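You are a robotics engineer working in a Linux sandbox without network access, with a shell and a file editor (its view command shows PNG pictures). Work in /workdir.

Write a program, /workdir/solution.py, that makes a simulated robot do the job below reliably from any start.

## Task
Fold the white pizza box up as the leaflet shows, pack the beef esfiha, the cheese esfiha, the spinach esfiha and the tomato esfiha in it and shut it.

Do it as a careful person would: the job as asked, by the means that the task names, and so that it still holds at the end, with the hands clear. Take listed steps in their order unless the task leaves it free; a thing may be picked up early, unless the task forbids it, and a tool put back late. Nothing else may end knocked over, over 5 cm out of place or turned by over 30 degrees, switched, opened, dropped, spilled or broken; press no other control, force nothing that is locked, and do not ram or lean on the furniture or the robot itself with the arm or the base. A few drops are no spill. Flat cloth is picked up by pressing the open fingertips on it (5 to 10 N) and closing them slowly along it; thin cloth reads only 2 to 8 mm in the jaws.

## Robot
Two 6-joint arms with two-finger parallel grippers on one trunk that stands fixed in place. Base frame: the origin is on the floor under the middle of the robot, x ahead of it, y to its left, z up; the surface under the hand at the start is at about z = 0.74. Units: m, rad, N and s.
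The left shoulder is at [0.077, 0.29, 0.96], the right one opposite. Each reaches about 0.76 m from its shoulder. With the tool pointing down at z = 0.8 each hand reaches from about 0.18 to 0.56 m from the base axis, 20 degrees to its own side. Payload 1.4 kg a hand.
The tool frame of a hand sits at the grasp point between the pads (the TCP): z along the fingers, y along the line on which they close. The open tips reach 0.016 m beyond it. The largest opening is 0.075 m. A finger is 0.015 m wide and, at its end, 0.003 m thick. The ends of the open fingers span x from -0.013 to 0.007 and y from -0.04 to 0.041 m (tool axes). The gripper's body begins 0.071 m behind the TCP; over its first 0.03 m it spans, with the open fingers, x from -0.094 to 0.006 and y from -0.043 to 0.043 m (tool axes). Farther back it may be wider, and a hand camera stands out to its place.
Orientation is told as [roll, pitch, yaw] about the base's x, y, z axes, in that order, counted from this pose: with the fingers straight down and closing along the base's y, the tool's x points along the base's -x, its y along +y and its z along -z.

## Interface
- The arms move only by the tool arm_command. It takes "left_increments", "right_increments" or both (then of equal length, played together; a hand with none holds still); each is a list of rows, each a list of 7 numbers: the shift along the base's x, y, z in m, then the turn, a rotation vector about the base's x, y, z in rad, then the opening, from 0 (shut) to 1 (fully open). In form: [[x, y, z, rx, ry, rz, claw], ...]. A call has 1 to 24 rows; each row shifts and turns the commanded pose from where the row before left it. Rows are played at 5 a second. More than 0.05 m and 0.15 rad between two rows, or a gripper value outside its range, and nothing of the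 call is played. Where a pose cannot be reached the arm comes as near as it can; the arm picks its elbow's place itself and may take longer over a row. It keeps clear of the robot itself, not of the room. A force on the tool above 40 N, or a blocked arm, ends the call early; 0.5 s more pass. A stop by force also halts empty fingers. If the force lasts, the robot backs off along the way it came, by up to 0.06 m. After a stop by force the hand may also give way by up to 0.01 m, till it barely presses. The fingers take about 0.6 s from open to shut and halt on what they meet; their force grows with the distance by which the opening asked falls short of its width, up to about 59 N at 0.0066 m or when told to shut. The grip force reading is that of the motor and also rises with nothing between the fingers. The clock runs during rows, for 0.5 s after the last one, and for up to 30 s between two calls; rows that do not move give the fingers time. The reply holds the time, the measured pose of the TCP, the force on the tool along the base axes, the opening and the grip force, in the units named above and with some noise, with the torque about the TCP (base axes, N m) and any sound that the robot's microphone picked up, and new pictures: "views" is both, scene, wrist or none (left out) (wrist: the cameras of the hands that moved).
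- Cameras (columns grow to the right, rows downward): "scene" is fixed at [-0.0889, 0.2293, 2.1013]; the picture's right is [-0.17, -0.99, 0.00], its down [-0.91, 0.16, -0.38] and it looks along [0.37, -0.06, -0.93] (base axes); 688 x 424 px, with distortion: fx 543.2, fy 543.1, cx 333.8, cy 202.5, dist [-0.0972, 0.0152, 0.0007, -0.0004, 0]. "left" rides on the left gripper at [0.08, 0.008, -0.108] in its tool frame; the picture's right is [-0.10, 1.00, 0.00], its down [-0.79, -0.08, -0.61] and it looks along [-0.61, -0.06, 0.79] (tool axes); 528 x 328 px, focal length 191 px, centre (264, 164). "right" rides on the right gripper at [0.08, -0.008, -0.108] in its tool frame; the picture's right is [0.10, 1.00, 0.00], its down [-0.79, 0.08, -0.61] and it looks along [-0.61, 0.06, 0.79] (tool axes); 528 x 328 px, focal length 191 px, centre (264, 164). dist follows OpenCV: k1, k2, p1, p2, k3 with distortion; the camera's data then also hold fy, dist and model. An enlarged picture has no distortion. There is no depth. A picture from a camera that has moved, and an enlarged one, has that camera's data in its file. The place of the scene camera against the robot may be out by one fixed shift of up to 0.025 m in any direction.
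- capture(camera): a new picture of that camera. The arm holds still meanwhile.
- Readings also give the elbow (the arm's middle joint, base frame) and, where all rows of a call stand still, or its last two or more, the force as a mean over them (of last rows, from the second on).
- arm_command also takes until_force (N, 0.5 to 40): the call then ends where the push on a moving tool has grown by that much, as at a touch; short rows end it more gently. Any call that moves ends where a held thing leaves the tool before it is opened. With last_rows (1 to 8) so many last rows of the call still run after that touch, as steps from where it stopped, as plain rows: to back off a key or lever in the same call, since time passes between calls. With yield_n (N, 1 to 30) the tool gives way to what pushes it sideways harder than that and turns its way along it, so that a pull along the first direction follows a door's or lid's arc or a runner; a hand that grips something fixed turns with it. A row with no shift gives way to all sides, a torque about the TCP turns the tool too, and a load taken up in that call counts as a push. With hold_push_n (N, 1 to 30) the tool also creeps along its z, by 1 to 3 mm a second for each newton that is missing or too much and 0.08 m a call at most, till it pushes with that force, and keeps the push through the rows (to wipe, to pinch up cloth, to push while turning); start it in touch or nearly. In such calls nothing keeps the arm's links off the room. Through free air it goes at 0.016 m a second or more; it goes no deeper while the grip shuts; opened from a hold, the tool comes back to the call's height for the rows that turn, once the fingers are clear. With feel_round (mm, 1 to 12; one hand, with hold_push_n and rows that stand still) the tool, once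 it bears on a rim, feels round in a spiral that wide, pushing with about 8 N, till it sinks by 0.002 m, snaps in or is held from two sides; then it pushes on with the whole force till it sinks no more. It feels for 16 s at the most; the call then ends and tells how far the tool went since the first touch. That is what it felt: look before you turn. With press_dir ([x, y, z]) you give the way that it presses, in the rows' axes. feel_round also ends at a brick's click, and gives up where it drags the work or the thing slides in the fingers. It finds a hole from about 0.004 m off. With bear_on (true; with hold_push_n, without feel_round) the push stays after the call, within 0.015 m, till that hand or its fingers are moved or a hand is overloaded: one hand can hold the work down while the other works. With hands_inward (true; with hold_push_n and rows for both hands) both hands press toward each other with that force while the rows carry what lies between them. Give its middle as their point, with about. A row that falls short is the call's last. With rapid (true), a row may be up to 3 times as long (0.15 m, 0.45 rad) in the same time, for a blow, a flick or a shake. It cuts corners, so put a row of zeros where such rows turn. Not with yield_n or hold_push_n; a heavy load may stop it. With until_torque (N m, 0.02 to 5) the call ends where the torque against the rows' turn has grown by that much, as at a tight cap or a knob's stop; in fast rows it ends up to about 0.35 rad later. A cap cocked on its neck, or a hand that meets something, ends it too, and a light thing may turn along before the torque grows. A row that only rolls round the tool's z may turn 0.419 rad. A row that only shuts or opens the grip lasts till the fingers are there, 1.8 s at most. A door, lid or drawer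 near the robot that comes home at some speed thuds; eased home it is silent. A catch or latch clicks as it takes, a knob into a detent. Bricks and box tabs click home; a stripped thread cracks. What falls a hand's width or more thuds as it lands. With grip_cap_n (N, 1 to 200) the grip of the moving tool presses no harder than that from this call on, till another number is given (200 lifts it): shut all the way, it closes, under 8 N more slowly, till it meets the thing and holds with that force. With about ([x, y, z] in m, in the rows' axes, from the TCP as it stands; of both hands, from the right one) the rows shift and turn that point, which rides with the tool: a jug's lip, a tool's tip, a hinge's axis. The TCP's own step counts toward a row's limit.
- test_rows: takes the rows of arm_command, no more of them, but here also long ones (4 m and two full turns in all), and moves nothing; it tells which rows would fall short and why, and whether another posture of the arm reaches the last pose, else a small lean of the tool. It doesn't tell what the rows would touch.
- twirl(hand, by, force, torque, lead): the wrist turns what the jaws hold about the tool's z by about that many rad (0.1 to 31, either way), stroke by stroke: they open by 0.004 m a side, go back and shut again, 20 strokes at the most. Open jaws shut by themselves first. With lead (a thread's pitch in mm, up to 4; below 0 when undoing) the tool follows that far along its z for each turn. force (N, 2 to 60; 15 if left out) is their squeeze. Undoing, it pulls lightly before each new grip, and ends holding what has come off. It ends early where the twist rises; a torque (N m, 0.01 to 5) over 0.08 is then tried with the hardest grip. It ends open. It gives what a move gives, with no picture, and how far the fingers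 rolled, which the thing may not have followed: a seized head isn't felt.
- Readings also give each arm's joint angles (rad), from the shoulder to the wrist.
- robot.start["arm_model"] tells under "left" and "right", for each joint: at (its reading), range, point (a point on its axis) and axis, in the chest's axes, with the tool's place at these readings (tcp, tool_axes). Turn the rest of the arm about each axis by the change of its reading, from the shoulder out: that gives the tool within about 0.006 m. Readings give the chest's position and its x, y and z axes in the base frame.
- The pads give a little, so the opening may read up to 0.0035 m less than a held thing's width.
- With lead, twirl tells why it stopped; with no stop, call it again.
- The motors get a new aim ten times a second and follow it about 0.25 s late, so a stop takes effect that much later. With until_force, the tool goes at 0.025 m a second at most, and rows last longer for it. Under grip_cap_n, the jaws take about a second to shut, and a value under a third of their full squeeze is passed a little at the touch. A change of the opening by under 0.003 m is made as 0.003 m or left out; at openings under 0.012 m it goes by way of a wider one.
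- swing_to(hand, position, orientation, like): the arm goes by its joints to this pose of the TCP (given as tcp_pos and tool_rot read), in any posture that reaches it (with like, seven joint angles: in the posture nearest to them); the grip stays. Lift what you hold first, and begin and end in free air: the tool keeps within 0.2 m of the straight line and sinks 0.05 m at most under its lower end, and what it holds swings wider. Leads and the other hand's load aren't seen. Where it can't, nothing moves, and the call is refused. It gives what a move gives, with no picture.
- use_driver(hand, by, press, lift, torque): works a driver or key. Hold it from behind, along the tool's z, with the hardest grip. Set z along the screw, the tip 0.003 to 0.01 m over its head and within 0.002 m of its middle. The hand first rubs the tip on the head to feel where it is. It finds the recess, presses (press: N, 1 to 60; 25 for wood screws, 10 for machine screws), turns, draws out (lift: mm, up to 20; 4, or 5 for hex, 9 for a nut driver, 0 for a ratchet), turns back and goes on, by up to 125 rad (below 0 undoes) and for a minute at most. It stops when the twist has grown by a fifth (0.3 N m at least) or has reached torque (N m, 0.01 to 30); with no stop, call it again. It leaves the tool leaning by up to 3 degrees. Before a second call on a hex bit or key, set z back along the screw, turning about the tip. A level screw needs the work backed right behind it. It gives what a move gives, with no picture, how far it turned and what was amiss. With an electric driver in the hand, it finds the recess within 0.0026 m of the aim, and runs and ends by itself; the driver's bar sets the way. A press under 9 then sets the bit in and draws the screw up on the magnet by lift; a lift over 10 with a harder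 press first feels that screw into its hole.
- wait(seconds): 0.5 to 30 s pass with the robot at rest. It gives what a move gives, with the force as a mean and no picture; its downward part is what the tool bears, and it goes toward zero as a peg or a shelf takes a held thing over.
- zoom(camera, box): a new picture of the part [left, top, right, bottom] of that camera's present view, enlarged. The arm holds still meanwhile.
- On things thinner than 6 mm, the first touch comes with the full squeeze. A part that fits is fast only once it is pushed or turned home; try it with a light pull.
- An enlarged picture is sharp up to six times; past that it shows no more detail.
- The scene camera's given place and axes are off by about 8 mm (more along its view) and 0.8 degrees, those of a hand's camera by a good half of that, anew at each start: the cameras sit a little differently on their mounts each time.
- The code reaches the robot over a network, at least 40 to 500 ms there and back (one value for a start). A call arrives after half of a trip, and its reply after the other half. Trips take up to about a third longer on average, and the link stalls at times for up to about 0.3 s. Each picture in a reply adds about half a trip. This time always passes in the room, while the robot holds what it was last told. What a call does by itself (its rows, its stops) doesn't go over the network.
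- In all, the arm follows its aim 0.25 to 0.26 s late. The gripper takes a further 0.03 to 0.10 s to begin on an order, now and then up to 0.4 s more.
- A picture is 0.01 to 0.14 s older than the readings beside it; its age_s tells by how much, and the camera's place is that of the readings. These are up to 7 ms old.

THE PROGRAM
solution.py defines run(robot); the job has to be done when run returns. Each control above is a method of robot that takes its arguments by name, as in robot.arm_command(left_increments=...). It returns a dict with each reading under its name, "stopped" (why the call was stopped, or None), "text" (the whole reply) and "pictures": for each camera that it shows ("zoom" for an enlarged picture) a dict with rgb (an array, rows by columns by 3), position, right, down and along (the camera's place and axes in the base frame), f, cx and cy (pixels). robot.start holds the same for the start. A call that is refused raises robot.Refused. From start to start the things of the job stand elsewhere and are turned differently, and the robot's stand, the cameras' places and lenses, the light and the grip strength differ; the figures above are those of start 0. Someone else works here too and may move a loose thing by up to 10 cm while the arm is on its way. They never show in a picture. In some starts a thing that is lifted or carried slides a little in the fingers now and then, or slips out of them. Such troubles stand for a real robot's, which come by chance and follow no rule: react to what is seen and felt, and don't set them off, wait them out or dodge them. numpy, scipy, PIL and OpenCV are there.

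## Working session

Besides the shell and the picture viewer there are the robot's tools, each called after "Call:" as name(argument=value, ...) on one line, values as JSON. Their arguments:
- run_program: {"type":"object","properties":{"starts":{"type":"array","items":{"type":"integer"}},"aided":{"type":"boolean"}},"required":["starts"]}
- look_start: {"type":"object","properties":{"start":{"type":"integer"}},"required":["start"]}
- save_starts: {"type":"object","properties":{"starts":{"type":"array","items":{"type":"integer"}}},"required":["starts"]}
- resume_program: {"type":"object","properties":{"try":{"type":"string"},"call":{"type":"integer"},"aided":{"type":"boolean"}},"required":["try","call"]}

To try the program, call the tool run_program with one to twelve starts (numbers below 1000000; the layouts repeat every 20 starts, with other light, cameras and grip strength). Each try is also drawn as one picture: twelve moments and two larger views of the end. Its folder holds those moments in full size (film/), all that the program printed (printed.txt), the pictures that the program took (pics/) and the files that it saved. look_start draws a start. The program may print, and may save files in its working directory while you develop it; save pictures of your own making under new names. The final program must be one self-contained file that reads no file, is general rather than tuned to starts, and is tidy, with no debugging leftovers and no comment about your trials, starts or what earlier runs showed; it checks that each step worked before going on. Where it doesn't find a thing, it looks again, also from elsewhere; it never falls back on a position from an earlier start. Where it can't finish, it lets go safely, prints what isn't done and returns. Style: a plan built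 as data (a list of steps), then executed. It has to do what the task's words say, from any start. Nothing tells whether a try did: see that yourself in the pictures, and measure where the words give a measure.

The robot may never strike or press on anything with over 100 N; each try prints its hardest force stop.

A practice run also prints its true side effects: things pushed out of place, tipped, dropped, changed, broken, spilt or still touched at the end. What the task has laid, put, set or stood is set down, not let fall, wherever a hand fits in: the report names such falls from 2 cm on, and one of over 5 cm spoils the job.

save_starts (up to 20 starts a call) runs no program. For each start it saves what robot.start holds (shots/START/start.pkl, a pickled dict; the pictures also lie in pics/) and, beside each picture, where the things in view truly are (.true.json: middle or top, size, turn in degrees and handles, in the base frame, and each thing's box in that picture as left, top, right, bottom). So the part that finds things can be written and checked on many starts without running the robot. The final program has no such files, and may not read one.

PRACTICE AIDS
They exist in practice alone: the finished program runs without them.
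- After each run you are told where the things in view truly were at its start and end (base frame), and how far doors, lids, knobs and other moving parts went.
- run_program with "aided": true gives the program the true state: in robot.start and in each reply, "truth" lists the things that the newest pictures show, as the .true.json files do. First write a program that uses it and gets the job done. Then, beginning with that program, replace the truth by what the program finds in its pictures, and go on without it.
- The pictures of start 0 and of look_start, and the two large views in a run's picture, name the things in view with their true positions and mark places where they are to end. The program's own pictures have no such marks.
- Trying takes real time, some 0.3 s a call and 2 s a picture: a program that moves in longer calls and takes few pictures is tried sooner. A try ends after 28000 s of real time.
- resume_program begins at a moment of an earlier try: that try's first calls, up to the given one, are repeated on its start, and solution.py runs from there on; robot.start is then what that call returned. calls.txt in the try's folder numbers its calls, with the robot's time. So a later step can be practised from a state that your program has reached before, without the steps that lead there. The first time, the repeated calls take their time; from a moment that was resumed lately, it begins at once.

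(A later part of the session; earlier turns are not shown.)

```bash
cd /workdir/dev; wc -l kin.py model.py vis.py world.py space.py find.py rig.py eyes.py job.py steps.py devlib.py devrig.py; cat b.sh; cat job.py
```

```text
   134 kin.py
    53 model.py
   266 vis.py
   170 world.py
   109 space.py
    60 find.py
   173 rig.py
   127 eyes.py
   524 job.py
   108 steps.py
    33 devlib.py
    83 devrig.py
  1840 total
#!/bin/bash
cd /workdir/dev
cat kin.py model.py vis.py world.py space.py find.py rig.py eyes.py job.py steps.py devlib.py devrig.py "$@" | grep -vE '^from (devrig|kin|vis|model|job|devlib|world|rig|food|seq|space|find|eyes|steps) import' > ../solution.py
python3 -m py_compile ../solution.py
from eyes import *

CREASE = .34
HOPELESS = 30
BRACE = vec(.55, .55, 0)
FLAT = pose(p=UP * CARD / 2)
AHEAD = vec(0, -1, 0)
SPOTS = np.c_[grid((.042, -.042), (.044, -.04)), [CARD] * 4]
INSIDE = (-.055, -.025, 0, .025, .055)


def lowest_tip(R):
    """The corner of the fingertip that comes down first."""
    return TIP + np.clip(-R[..., 2, :1] * .05, -.006, .006) * vec(1, 0, 0)


def edgewise(heading, flip):
    """A hand that lies in the flat card's plane, pointing this way, with a finger on either face."""
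    return spin(UP, heading) @ np.c_[(0, 1, 0), UP, (1, 0, 0)] @ spin(UP, 180 * flip)


def free_edge(name, states):
    """In each state, in the box's axes: the middle of a panel's free edge, the way out to it and the way in which it folds."""
    _, hinge, axis, outline = PANELS[name]
    out = np.cross(UP, axis)
    T = np.array([panel_poses(FLAT, state)[name] for state in states])
    reach = ((outline - hinge[:2]) @ out[:2]).max() - (.003 if name == 'inner' else 0)
    return apply(T, hinge + out * reach), T[:, :3, :3] @ out, T[:, :3, 2]


def outer_face(name, states, reach):
    """In each state, in the box's axes: the place on a panel's outer face this far from its hinge, the way in which it folds and the way out along it."""
    _, hinge, axis, _ = PANELS[name]
    T = np.array([panel_poses(FLAT, state)[name] for state in states])
    along = T[:, :3, :3] @ np.cross(UP, axis)
    return apply(T, hinge - UP * CARD / 2) + along * np.reshape(reach, (-1, 1)), T[:, :3, 2], along


class Grasp:
    """Ways to set a hand across a hinge of the flat card: a place along it, either way round, tilted across it and along it."""

    def __init__(self, name, along, flip, wedge, lean):
        self.name, self.along, self.flip, self.wedge, self.lean = name, *(np.asarray(a)[..., None] for a in (along, flip, wedge, lean))
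        self.axis = PANELS[name][2]
        self.out = np.cross(UP, self.axis)

    def attitude(self, wedge, lean=None):
        return spin(self.axis, -wedge) @ spin(self.out, self.lean if lean is None else lean) @ np.c_[-self.axis, self.out, -UP] @ spin(UP, 180 * self.flip)

    def finger(self, outward):
        """The point of a fingertip that lies this far outward from the middle of the jaws."""
        return lowest_tip(self.attitude(self.wedge)) + ((1 - 2 * self.flip) * outward)[..., None] * vec(0, 1, 0)

    def pushing(self, states, depth, outward=WIDE / 2, wedge=None):
        """Poses in which a fingertip, so deep past the panel's edge, holds it in these states: the outer finger's pad, or the inner one's back."""
        wedge = self.wedge if wedge is None else wedge
        edge, radial, normal = free_edge(self.name, states)
        angle = np.degrees(np.arctan2(radial[:, 2], radial @ self.out) + 1) % 360 - np.degrees(1)
        face = spin(self.axis, np.maximum(angle, 90 - wedge + 11 * (outward <= 0))) @ self.out
        tips = edge - normal * CARD / 2 - np.asarray(depth)[..., None] * face + self.along[..., None] * self.axis
        return placed(self.attitude(wedge), self.finger(outward), tips)

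    def level(self):
        return Grasp(self.name, *(a[..., 0] for a in (self.along, self.flip, self.wedge, 0 * self.lean)))


class Hands(Eyes):
    """What the hands can do with the card."""

    def holds(self, h, us, vs, force):
        """The ways in which a hand can press on the card where it lies on the table, with their cost."""
        spots = grid(us, vs)
        at = apply(self.world.base, np.c_[spots, np.full(len(spots), CARD / 2)])
        heading = self.heading(h, at.mean(0))
        g = grid(np.arange(-105, 106, 35), (0, 12, 24, 34, 42, 50), (-75, -50, -25, 0, 25, 50, 75))
        g = g[(g[:, 1] > 0) | (g[:, 2] == 0)]
        R = down(heading + g[:, 0], g[:, 1], heading + g[:, 2])
        T = placed(R, lowest_tip(R), at[:, None]).reshape(-1, 4, 4)
        off_middle = (((spots - spots.mean(0)) / (np.ptp(spots, axis=0) / 2)) ** 2).sum(1)
        cost = ((g[:, 1] / 70) ** 2 + (.1 * off_middle + squeeze(at[:, 0] - self.near - .01, .005))[:, None]).ravel()
        cost += squeeze(self.world.chain[h].solve(T)[1], .015)
        keep = np.argsort(cost)[:2500]
        S = self.stance(h, T[keep], 0, force)
        cost = cost[keep] + squeeze(S.reach, .015) / 2 + squeeze(S.body, .012)
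        keep = np.argsort(cost)[:1200]
        return S.part(keep), cost[keep]

    def pair(self, h, paths, cost, grip, us, vs, states, push=NONE):
        """Picks one of a working hand's paths, and a pose for the other hand to hold the card down meanwhile, in line with the push."""
        push = self.world.base[:3, :3] @ push
        forces = np.outer(np.arange(paths.shape[1]) < 2, push)
        S = self.stance(h, paths, grip, forces)
        cost = cost + squeeze(S.reach.min(1), .012) + squeeze(np.minimum(S.body.min(1), self.stance(h, paths[:, 0], grip, -UP * 8).body + .006), .01)
        cost += squeeze(S.gap_to_things(cKDTree(self.others()), tips=1).min(1), .015)
        if push.any():
            J = self.world.chain[h].jacobian(S.q[:, 0], apply(paths[:, 0], TIP) - unit(push) * WIDE / 2)[:, :3]
            lift = (J * J[:, 2:] * (1 / STIFFNESS + FLEX)).sum(-1)
            cost += np.maximum(lift @ unit(push) / lift[:, 2], 0) ** 2
        best = HOPELESS, 0, None
        if cost.min() > HOPELESS:
            return best
        holds, hold_cost = self.holds(other(h), us, vs, -UP * 24 - push * BRACE)
        cloud, crowding = self.cloud(*states), np.full(len(hold_cost), np.nan)
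        for i in np.argsort(cost)[:25]:
            total = cost[i] + hold_cost + np.cross(apply(holds.T, TIP) - apply(paths[i, 0], TIP), push)[:, 2] ** 2 + np.nan_to_num(crowding)
            for some in np.array_split(np.argsort(total), 12):
                if total[some[0]] > best[0] - .03:
                    break
                total[some] += squeeze(holds.part(some).gap_to_arm(S.part(i)), .02)
                new = some[np.isnan(crowding[some]) & (total[some] < best[0])]
                crowding[new] = squeeze(holds.part(new).gap_to_things(cloud), .012)
                total[new] += crowding[new]
                best = min(best, (total[some].min(), i, holds.T[some[total[some].argmin()]]), key=lambda plan: plan[0])
        return best

    def footing(self, grasp):
        """For each way to take a flat panel's edge: whether the finger has the table under it, and whether it has room beside the table."""
        edge = free_edge(grasp.name, [{}])[0] + grasp.along * grasp.axis
        x = apply(self.world.base, edge[:, None] + grid((-.012, .012), (-.012, .012)) @ np.array([grasp.axis, grasp.out]))[..., 0]
        return x.min(1) > self.near + .003, x.max(1) < self.near - .003

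    def feel(self, h, T, point, level=TABLE):
        """Lowers a point of the hand onto a level surface to learn how high the hand truly is."""
        W, ch = self.world, self.world.chain[h]
        lever = ch.jacobian(ch.solve(T)[0], apply(T, point))[2] ** 2
        give, flex = (lever / STIFFNESS).sum(), lever @ FLEX
        T = moved(T, UP * (level + .003 - apply(T, point)[2]))
        for depth in np.arange(0, .014 + 14 * give, max(4 * give, .001)):
            self.go(h, T, force=-UP * depth / give)
            at, read = apply(W.tool(h), point), self.last[h + '_force'][2]
            borne = ((at[2] - level - .003 + depth) / give + read) / 2
            if depth and (borne > 6 and read < 2 * borne - 4 or read > 12):
                too_high = at[2] + max(borne, read) * flex - level
                self.trace('felt', h, point, vec(depth / give, borne, too_high * 1000))
                return W.touched(h, at, too_high, .0005 + 2.5 * flex)
        raise Trouble('the table is not where it was seen')

    def begin(self, h, T, grip, hold, force):
        """Brings a hand to where it starts its work, and has the other one press the card down."""
        self.travel(**{other(h): (moved(hold, UP * .015), 0), h: (T, grip)})
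        self.see(h)
        self.hold(other(h), hold, force)
        self.see(h)

    def hold(self, h, T, force):
        self.feel(h, T, lowest_tip(T[:3, :3]), TABLE + CARD)
        self.play({h: [(T, None, -UP * force * share) for share in (.2, .4, .6, .8, .9, 1)]})
        self.holding[h] = -UP * force, BRACE

    def local(self, h):
        """The true pose of a tool in the box's axes."""
        return inv(self.in_world(np.eye(4))) @ self.tool(h)

    def let_go(self, h, away=UP * .015):
        T, push = self.goal[h], self.push[h]
        self.holding.pop(h, None)
        self.play({h: [(T, None, push * share) for share in (.6, .3, 0)] + [(moved(T, away), None, NONE)]})

    def path(self, poses, forces=NONE, grips=None):
        """Poses and forces, given in the box's axes, as a path to play."""
        poses = self.in_world(poses.reshape(-1, 4, 4))
        return list(zip(poses, np.broadcast_to(grips, len(poses)), np.broadcast_to(forces, (len(poses), 3)) @ self.world.base[:3, :3].T))

    def work(self, h, poses, forces=NONE, grips=None, **kw):
        """Takes a hand through poses and forces given in the box's axes, while the holding hand leans against it."""
        paths = {h: self.path(poses, forces, grips)}
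        if other(h) in self.holding:
            force, share = self.holding[other(h)]
            paths[other(h)] = [(self.goal[other(h)], None, force - push * share) for _, _, push in paths[h]]
        self.play(paths, **kw)

    def prise(self, h, grasp, states, push, lever):
        """Lifts a flat panel: one corner of a fingertip raises its cut edge a little by friction, and the other corner is rolled under it."""
        edge, radial, normal = free_edge(grasp.name, states)
        edge, side = edge - normal * CARD / 2 + grasp.along * grasp.axis, np.sign(grasp.lean)
        corner = TIP + (1 - 2 * grasp.flip) * vec(side[0] * .006, WIDE / 2, 0)
        lifts = np.maximum(CREASE / lever - push * radial[:, 2], 0)

        def poses(at, lean, yaw):
            return placed(spin(UP, side * yaw) @ grasp.attitude(grasp.wedge, side * lean), corner, at)

        def where():
            return apply(self.local(h), corner)
        outside, full = poses(edge[0] + grasp.out * .007, 0, 8)[0], abs(grasp.lean[0])
        self.work(h, moved(outside, UP * .008))
        self.feel(h, self.in_world(outside), corner + (1 - 2 * grasp.flip) * vec(0, .003, 0))
        self.work(h, moved(outside, UP * .0007 - np.outer((0, 3, 7, 7, 7, 7, 7, 7), grasp.out / 1000)), np.outer((0, 0, 0, .2, .4, .6, .8, 1), -grasp.out * push) - UP)
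        self.trace('in', h, corner, '')
        legs = [(edge[0] + UP * z, [0], [8], lifts[0] * share) for z, share in ((.003, .2), (.0045, .3), (.005, .3))]
        legs += [(edge[0] + UP * .005, full * vec(.3, .65, 1, 1, 1), [8, 8, 8, 2, -4], lifts[0] * .3)]
        legs += [(at, [full], [-4], lift) for at, lift in zip(edge[1:], lifts[1:])]
        lag = 0
        for at, lean, yaw, lift in legs:
            self.work(h, poses(at + UP * lag, vec(*lean), vec(*yaw)), UP * lift - grasp.out * push)
            miss = where() - at
            self.trace('prise', h, corner, np.round(miss * 1000, 1))
            lag = np.clip(lag - .8 * miss[2], -.006, .015)
            if miss @ grasp.out < -.02:
                self.work(h, poses(at + UP * .03, full, 0))
                raise Trouble('the edge slipped off the finger')

    def scoop(self, h, grasp, states, push, lever):
        """Lifts a flat panel that overhangs the table, with a finger's pad under its edge."""
        poses, radial = grasp.level().pushing(states, .009), free_edge(grasp.name, states)[1]
        lifts = np.maximum(CREASE / lever - push * radial[:, 2], 0)
        self.work(h, moved(poses[0], np.outer((10, 10, 3, 0, 0, 0, 0, 0), grasp.out / 1000) + np.outer((.02, 0, 0, 0, 0, 0, 0, 0), UP)), np.outer((0, 0, 0, .2, .4, .6, .8, 1), -grasp.out * push))
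        self.work(h, poses, np.outer(lifts, UP) - grasp.out * push)
        self.trace('scoop', h, TIP, np.round((self.local(h) - poses[-1])[:3, 3] * 1000))

    def trace(self, *a):
        pass


class Job(Hands):
    def fold_over(self, name, most, dwell, alongs, vs, hands):
        """Gets under a flat panel's edge and holds the panel so far over, and for so long, that it springs back to upright."""
        W, lever = self.world, np.ptp(PANELS[name][3][:, 0])
        flat, g = W.angles[name] < 10, grid(alongs, (0, 1), (5, 10, 15), (-15, 15))
        on_table, overhangs = self.footing(Grasp(name, *g.T))
        cost = .3 * (g[:, 0] / .1) ** 2 + ((g[:, 2] - 12) / 20) ** 2 + HOPELESS * (flat & ~on_table & ~overhangs)
        g[:, 2] += 12 * overhangs
        angles = np.linspace(max(W.angles[name] - 8, 12), most, 24)
        states = [{name: a} for a in angles]
        depth, grips = np.interp(angles, (12, 45), (.005, lever / 4)), np.interp(angles, (30, 90), (WIDE, .026))
        ways = Grasp(name, *g.T)
        first = ways.level().pushing([{}] if flat else states[:1], 0 if flat else depth[0])
        paths = self.in_world(np.concatenate([first, ways.pushing(states, depth, grips / 2)[:, [0, 5, 10, 15, 20, 23]]], 1))
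        plans = [(*self.pair(h, paths, cost, .05, ways.out[0] * vec(-.005, .01, .025), vs, states[12::5], -ways.out * 13 * flat), h) for h in hands]
        cost, i, hold, h = min(plans, key=lambda plan: plan[0])
        yield cost
        self.trace('plan', None, None, (h, [round(float(p[0]), 2) for p in plans], g[i] * (1000, 1, 1, 1), apply(inv(W.base) @ hold, TIP)[:2] * 1000))
        grasp, cracking = Grasp(name, *g[i]), [{name: a} for a in (0, 11, 17, 24, 31, 37)]
        self.begin(h, moved(paths[i, 0], W.base[:3, :3] @ grasp.out * .008 + UP * .035), WIDE, hold, 26)
        if flat:
            (self.scoop if overhangs[i] else self.prise)(h, grasp, cracking, 13, lever)
            self.work(h, moved(self.local(h), np.outer((0, 0, 0, .012), grasp.out)), np.outer((.6, .3, 0, 0), -grasp.out * 13))
        _, radial, normal = free_edge(name, states)
        poses = grasp.pushing(states, depth, grips / 2)
        forces = normal * np.interp(angles - angles[0], (0, 18), (0, 1))[:, None] * np.interp(angles, (130, 150), (7, 11))[:, None]
        forces -= radial * np.interp(angles, (12, 20, 60), (0, 4, 0))[:, None] * flat
        self.work(h, moved(poses[0], grasp.out * .01 - UP * .002))
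        self.work(h, poses, forces, grips)
        self.trace('over', h, grasp.finger(vec(grips[-1] / 2))[0], '')
        self.call('wait', seconds=dwell)
        self.trace('over', h, grasp.finger(vec(grips[-1] / 2))[0], '')
< truncated lines 264-343 >
...1000, self.last[h + '_finger_force']))
        for leg in ([moved(pick, UP * .004)], [moved(pick, UP * .065)], self.arc(moved(pick, UP * .065), moved(put, UP * .065)), [moved(put, UP * z) for z in (.03, .012, .004, 0, 0)]):
            if not .04 < self.last[h + '_opening'] < .062:
                raise Trouble(f'the {name} esfiha is not in the fingers')
            self.carrying = pick, put
            self.play({h: [(T, None, NONE) for T in leg]}, step=.02, turn=.1, carrying=True)
            self.trace('carry', h, TIP, (self.last[h + '_opening'] * 1000, self.last[h + '_finger_force']))
        self.play({h: [(put, .064, NONE)] * 4})
        self.carrying, self.food[name] = (), spot
        self.play({h: [(moved(put, UP * .07), None, NONE)]}, grip_cap_n=200)

    def arc(self, start, end):
        """Poses from one to another that differ by a turn about the vertical."""
        shares = np.linspace(0, 1, 7)
        return pose(rot(np.outer(shares, rotvec(end[:3, :3] @ start[:3, :3].T))) @ start[:3, :3], start[:3, 3] + np.outer(shares, (end - start)[:3, 3]))

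    def packed(self, name):
        return np.abs(apply(inv(self.world.base), self.food[name])[:2]).max() < .056

    def twist(self, name, tip, heading, leans, firsts, lasts, rest, us, vs, ends={}):
        """Pinches a panel and twists it past its angle of rest, while the folds that carry it go to their ends. A lesser twist is held for longer."""
        W, (parent, hinge, axis, _) = self.world, PANELS[name]

        def poses(ways, shares, ends=ends, back=False):
            flip, lean, first, last = ways.T
            first = np.full(len(ways), rest) if back else first + W.angles[name]
            carrier = np.array([panel_poses(FLAT, {**W.angles, **{k: W.angles[k] + (a - W.angles[k]) * t for k, a in ends.items()}})[parent] for t in shares])
            turn = turn_about(hinge, axis, np.radians(first[:, None] + np.outer(last - first, shares)))
            return carrier @ turn @ placed(edgewise(heading + lean, flip), TIP, vec(*tip, 0))[:, None]
        g, shares, away = grid((0, 1), leans, firsts, lasts), np.linspace(0, 1, 7), pose(p=-UP * .05)
        paths = self.in_world(np.concatenate([poses(g, [0]) @ away, poses(g, [0], back=True) @ away, poses(g, shares)], 1))
        cost = (g[:, 1] / 50) ** 2 + ((g[:, 2] - firsts[0]) / 40) ** 2 + (lasts[0] - g[:, 3]) / 25
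        cost += squeeze(self.stance('left', self.in_world(poses(g, shares, {})), .003).gap_to_things(self.cloud(leave=[name] + [parent] * (parent != 'lid')), .045).min(1), .003)
        plans = [(*self.pair(h, paths, cost, .003, us, vs, [{name: lasts[0]}]), h) for h in HANDS]
        cost, i, hold, h = min(plans, key=lambda plan: plan[0])
        yield cost
        self.trace('plan', None, None, (h, [round(float(p[0]), 2) for p in plans], g[i], apply(inv(W.base) @ hold, TIP)[:2] * 1000))
        path, back = poses(g[i:i + 1], np.linspace(0, 1, 15))[0], poses(g[i:i + 1], np.linspace(1, 0, 7), back=True)[0]
        swing = apply(panel_poses(FLAT, W.angles)[name], vec(*tip, 0)) - apply(path[0], TIP)
        over, grip = moved(path[0], swing / 2), .034 + np.linalg.norm(swing)
        self.begin(h, self.in_world(over @ away), grip, hold, 18)
        self.work(h, np.array([over, path[0], path[0], path[0]]), grips=(grip, .012, 0, 0))
        self.trace('pinched', h, TIP, self.last[h + '_opening'] * 1000)
        self.work(h, path)
        self.call('wait', seconds=2.5 + .6 * float(lasts[0] - g[i, 3]))
        self.trace('twisted', h, TIP, '')
        self.work(h, back)
        self.work(h, back[-1], grips=.025)
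        self.work(h, back[-1] @ away)
        self.let_go(other(h))
        W.doubt(**{k: (None, 5) for k in lineage(parent)})

    def fold_ear(self, name):
        W, (s, end) = self.world, np.sign(PANELS[name][1][:2])
        vs = [-.055, 0, .055] + [-.175, -.125] * bool(W.angles['front'] < 10) + [.19, .25] * bool(W.angles['lid'] + W.angles['back'] < 10)
        return self.twist(name, (s * .118, end * .128), 90 + s * 90, (-24, -12, 0, 12, 24), (-10, 5, 20, 35), (164, 158, 151, 144), 90, (-.055, 0, .055), vs)

    def crease_flap(self):
        return self.twist('flap', (0, .343), -90, (-45, -30, -15, 0, 15, 30, 45), (0,), (130, 123, 115), 68, INSIDE, INSIDE, {'back': 15})

    def raise_lid(self):
        """Prises up the end of the lid and takes it up until the back wall stands."""
        W, h = self.world, 'left'
        # back, lid, flap, tilt of the hand (degrees), depth (mm), push on the face and toward the box (N)
        rise = vec((1, .5, 0, 25, 4, .5, 5), (1.5, 1, 0, 42, 7, .5, 4), (3, 2.5, 0, 42, 18, 1, 3), (8, 7, 1, 42, 22, 1.5, 0), (20, 10, 1, 42, 22, 1.5, 0),
                   (35, 9, 1, 42, 22, 1.5, 0), (50, 9, 1, 40, 22, 1.5, 0), (65, 9, 1, 38, 22, 1.5, 0), (80, 9, 1, 35, 22, 1.5, 0), (90, 15, 2, 35, 22, 2, 0),
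                   (90, 30, 2, 35, 22, 2, 0))
        states = [dict(zip(('back', 'lid', 'flap'), row)) for row in rise]
        g = grid((-.04, 0, .04), (0, 1), (5, 10, 15), (-15, 15))
        ways = Grasp('flap', *g.T)
        paths = self.in_world(np.concatenate([ways.level().pushing([{}], 0), ways.pushing(states, rise[:, 4] / 1000, wedge=rise[:, 3])], 1))
        cost = .3 * (g[:, 0] / .1) ** 2 + ((g[:, 2] - 12) / 20) ** 2 + HOPELESS * ~self.footing(ways)[0]
        cost, i, hold = self.pair(h, paths, cost, WIDE, INSIDE, INSIDE, states[-3:], -ways.out * 6)
        yield cost
        self.trace('plan', None, None, (cost, g[i] * (1000, 1, 1, 1), apply(inv(W.base) @ hold, TIP)[:2] * 1000))
        grasp = Grasp('flap', *g[i])
        self.begin(h, moved(paths[i, 0], W.base[:3, :3] @ grasp.out * .008 + UP * .035), WIDE, hold, 22)
        self.prise(h, grasp, [{}], 8, .27)
        poses = grasp.pushing(states, rise[:, 4] / 1000, wedge=rise[:, 3])
        forces = free_edge('flap', states)[2] * rise[:, 5:6] - np.outer(rise[:, 6], grasp.out)
        for k in range(len(poses)):
            self.work(h, poses[k], forces[k])
            self.trace('rise', h, TIP, np.round((self.local(h) - poses[k])[1:3, 3] * 1000))
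        self.work(h, np.r_[poses[:4:-1], moved(poses[5], vec((0, .03, 0), (0, .09, .04)))])
        self.let_go(other(h))
        W.doubt(flap=(None, 3))

    def roll_front(self):
        """Raises the front wall and rolls its end over the ears with one finger, then pinches the double wall till its tabs take."""
        W, h = self.world, 'right'
        # front, top, inner, tilt of the hand (degrees), depth or opening (mm), push on the face and toward the box (N)
        rise = vec((3, 2, 1, 25, 4, 1, 7), (4, 3, 2, 42, 7, 1, 6), (8, 6, 5, 42, 18, 1.5, 5), (14, 8, 7, 42, 20, 3.5, 1), (25, 8, 7, 42, 20, 3.5, 0),
                   (40, 7, 6, 40, 20, 3, 0), (55, 5, 5, 35, 20, 3, 0), (70, 5, 5, 28, 20, 3, 0), (90, 6, 6, 20, 18, 4, 0))
        roll = vec((40, 0, 0, 30, 52, 0, 0), (65, 3, 3, 30, 52, 2, 0), (90, 6, 6, 28, 52, 4, 0), (91, 20, 10, 26, 52, 7, 0), (91, 40, 8, 24, 54, 6, 0),
                   (91, 60, 8, 22, 56, 6, 0), (91, 80, 8, 20, 56, 6, 0), (90, 90, 15, 16, 52, 7, 0), (90, 90, 30, 10, 44, 7, 0), (90, 90, 45, 4, 36, 6, 0),
                   (90, 90, 60, 0, 27, 4, 0), (90, 90, 75, 0, 18, 2, 0), (90, 90, 90, 0, 10, 0, 0))

        def states(table):
            return [dict(zip(('front', 'top', 'inner'), row)) for row in table]

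        def forces(table):
            return free_edge('inner', states(table))[2] * table[:, 5:6] + np.outer(table[:, 6], (0, 1, 0))

        def rising(grasp):
            return grasp.pushing(states(rise), rise[:, 4] / 1000, wedge=rise[:, 3])

        def rolling(flip, lean):
            return Grasp('inner', 0 * flip, flip, 0 * flip, lean).pushing(states(roll), .012, -roll[:, 4] / 2000 - .002 * (roll[:, 3] > 12), roll[:, 3])
        flat, g = W.angles['front'] < 25, grid((-.02, 0, .02), (0, 1), (5, 10, 15), (-15, 15), (-20, -10, 0, 10, 20))
        roll[:, :3] = np.maximum(roll[:, :3], [min(W.angles[name], 75) for name in ('front', 'top', 'inner')])
        ways = Grasp('inner', *g.T[:4])
        paths = [ways.level().pushing([{}], 0), rising(ways)[:, [1, 5, 8]]] * int(flat) + [rolling(g[:, 1], g[:, 4])[:, ::2]]
        paths = self.in_world(np.concatenate(paths, 1))
        cost = .3 * (g[:, 0] / .1) ** 2 + ((g[:, 2] - 12) / 20) ** 2 + (g[:, 4] / 40) ** 2 + HOPELESS * (flat & ~self.footing(ways)[0])
        cost, i, hold = self.pair(h, paths, cost, .05, (-.05, -.025, 0, .025, .05), (0, .02, .04, .06), states(roll)[2::4], -ways.out * 10)
        yield cost
        self.trace('plan', None, None, (cost, g[i] * (1000, 1, 1, 1, 1), apply(inv(W.base) @ hold, TIP)[:2] * 1000))
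        grasp = Grasp('inner', *g[i, :4])
        self.begin(h, moved(paths[i, 0], W.base[:3, :3] @ grasp.out * (.008 if flat else .05) + UP * .035), WIDE, hold, 26)
        if flat:
            self.prise(h, grasp, [{}], 10, .1)
            poses = rising(grasp)
            for k in range(len(poses)):
                self.work(h, poses[k], forces(rise)[k])
                self.trace('rise', h, TIP, np.round((self.local(h) - poses[k])[1:3, 3] * 1000))
            self.work(h, np.r_[poses[:4:-1], moved(poses[5], vec((0, -.02, 0), (0, -.09, 0)))])
        poses = rolling(g[i, 1], g[i, 4])
        self.work(h, moved(poses[0], grasp.out * .05), grips=roll[0, 4] / 1000)
        for k in range(len(poses)):
            self.work(h, poses[k], forces(roll)[k], roll[k, 4] / 1000)
            self.trace('roll', h, TIP, (np.round((self.local(h) - poses[k])[1:3, 3] * 1000), self.last[h + '_opening'], self.last[h + '_finger_force']))
            if np.abs((self.local(h) - poses[k])[1:3, 3]).max() > .018:
                raise Trouble('the wall does not roll over')
        self.work(h, np.array([poses[-1]] * 6), grips=0)
        for cap in (40, 24, 17, 13, 10, 8):
            self.work(h, np.array([poses[-1]] * 3), -UP * (10 if cap > 30 else 20), grip_cap_n=cap)
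            self.trace('down', h, TIP, (cap, self.last[h + '_opening'] * 1000, self.last[h + '_finger_force']))
        self.work(h, poses[-1])
        self.work(h, poses[-1], grips=.03, grip_cap_n=200)
        self.work(h, moved(poses[-1], UP * .06))
        self.let_go(other(h))
        W.doubt(fearN=(90, 2), fearF=(90, 2), sideN=(90, 2), sideF=(90, 2))

    def pointing(self, h, hinge, tips, tilts, grip, outward):
        """Poses that bring a fingertip to these places, the hand pointing inward across a hinge and leaning as suits the arm."""
        g = grid((0, 1), (-30, -20, -10, 0, 10, 20, 30))
        grasp = Grasp(hinge, 0 * g[:, 0], g[:, 0], 45 + 0 * g[:, 0], g[:, 1])
        poses = placed(grasp.attitude(tilts + 0 * g[:, :1]), grasp.finger(vec(outward)), tips)
        S = self.stance(h, self.in_world(np.concatenate([moved(poses[:, :1], grasp.out * .05), poses], 1)), grip)
        cost = (g[:, 1] / 30) ** 2 + squeeze(S.reach.min(1), .02) + squeeze(S.body.min(1), .02) + squeeze(S.gap_to_things(cKDTree(self.others()), 1).min(1), .02)
        return cost.min(), poses[cost.argmin()]

    def shut(self):
        """The left hand brings the lid over and ends astride the back edge, while the right one backs the front wall."""
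        W = self.world
        # back, lid, tilt of the hand (degrees), fingertip from the hinge (mm), push on the face and toward the hinge (N)
        over = vec((W.angles['back'], W.angles['lid'], 55, 165, 0, 0), (45, 10, 55, 165, .6, 0), (56, 12, 55, 160, .9, .3), (62, 13, 55, 125, 1.2, .6),
                   (68, 14, 55, 90, 1.8, .9), (74, 15, 55, 65, 2.5, 1.2), (84, 17, 52, 55, 3.2, 1), (90, 22, 50, 55, 4, 0), (90, 32, 47, 55, 5, 0),
                   (90, 45, 43, 55, 5, 0), (90, 58, 40, 55, 5, 0), (90, 68, 37, 55, 4.5, 0))
        tips, normal, along = outer_face('lid', [dict(back=a, lid=b) for a, b in over[:, :2]], over[:, 3] / 1000)
        cost, left = self.pointing('left', 'lid', tips, over[:, 2], .07, -.036)
        right = self.pointing('right', 'front', vec((0, -.0985, .028)), vec(45), 0, 0)[1][0]
        yield cost + self.pointing('right', 'front', vec((0, -.13, .11), (0, -.07, .11), (0, -.08, .04)), vec(40, 12, 14), .06, 0)[0]
        self.travel(right=(self.in_world(moved(right, AHEAD * .025 + UP * .01)), 0), left=(self.in_world(moved(left[0], -AHEAD * .05 - UP * .005)), .07))
        self.see('right')
        self.work('right', moved(right, np.outer((.015, .005, .001), AHEAD)))
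        self.holding['right'] = NONE, vec(.8, .8, 0)
        self.work('left', moved(left[0], np.outer((.05, .025), -AHEAD) - UP * .005))
        self.work('left', left, normal * over[:, 4:5] - along * over[:, 5:6], step=.012)
        self.trace('over', 'left', TIP, np.round((self.local('left') - left[-1])[1:3, 3] * 1000))
        self.let_go('right', W.base[:3, :3] @ AHEAD * .03)
        W.doubt(.003, 1, back=(90, 1), lid=(68, 4))
        self.tuck_flap()

    def tuck_flap(self):
        """With the left hand behind the back wall, the right one comes astride the lid's end: one finger bends the flap in, the other takes the lid down."""
        W, h = self.world, 'right'
        astride, push = inv(self.in_world(np.eye(4))) @ self.goal['left'], self.push['left'] @ W.base[:3, :3]
        self.work(h, moved(self.pointing(h, 'front', vec((0, -.13, .1)), vec(40), .06, 0)[1][0], vec((0, -.01, -.03), (0, 0, .015))), grips=.06)
        self.see(h)
        lid, flap = min(W.angles['lid'], 71), W.angles['flap']
        # lid, flap (degrees), outer fingertip from the flap's hinge and off its face (mm), push on the flap and on the lid (N)
        tuck = vec((lid - 4, flap, 31, 14, 0, 0), (lid, flap, 31, 3, 0, 0), (73, 78, 31, 0, 1, 1), (73, 94, 31, 0, 3, 1), (73, 110, 30, 0, 4.5, 1), (77, 110, 30, 0, 4.5, 1.5),
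                   (80.5, 107, 26, 0, 4, 1.5), (81.5, 94, 21, 0, 2, 1.5), (83, 90, 15, 22, 0, 1.5), (87, 90, 15, 24, 0, 3), (91, 90, 15, 24, 0, 4), (91, 90, 15, 24, 0, 7))
        states = [dict(back=90, lid=a, flap=b) for a, b in tuck[:, :2]]
        outer, normal, _ = outer_face('flap', states, tuck[:, 2] / 1000)
        inner, inward, _ = outer_face('lid', states, .152)
        outer, forces = outer - normal * tuck[:, 3:4] / 1000, normal * tuck[:, 4:5] + inward * tuck[:, 5:]
        span = inner - outer
        poses = self.pointing(h, 'front', (outer + inner) / 2, np.degrees(np.arctan2(span[:, 2], span[:, 1])), .05, 0)[1]
        lag = NONE
        for k, (T, force, grip) in enumerate(zip(poses, forces, np.linalg.norm(span, axis=1))):
            self.play({h: self.path(moved(T, lag), force, grip), 'left': self.path(astride, push * (k < 3) - force * (0, .8, 0))})
            miss = (self.local(h) - T)[:3, 3]
            self.trace('tuck', 'right', TIP, (np.round(miss[1:] * 1000), round(grip * 1000)))
            lag = np.clip(lag - miss * (0, .7, .7), (0, -.01, -.005), (0, .015, .005))
        self.let_go('left', W.base[:3, :3] @ vec(0, .02, .04))
        self.trace('home', 'right', TIP, '')
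        self.let_go(h, UP * .05)
        self.trace('home', 'right', TIP, '')
```

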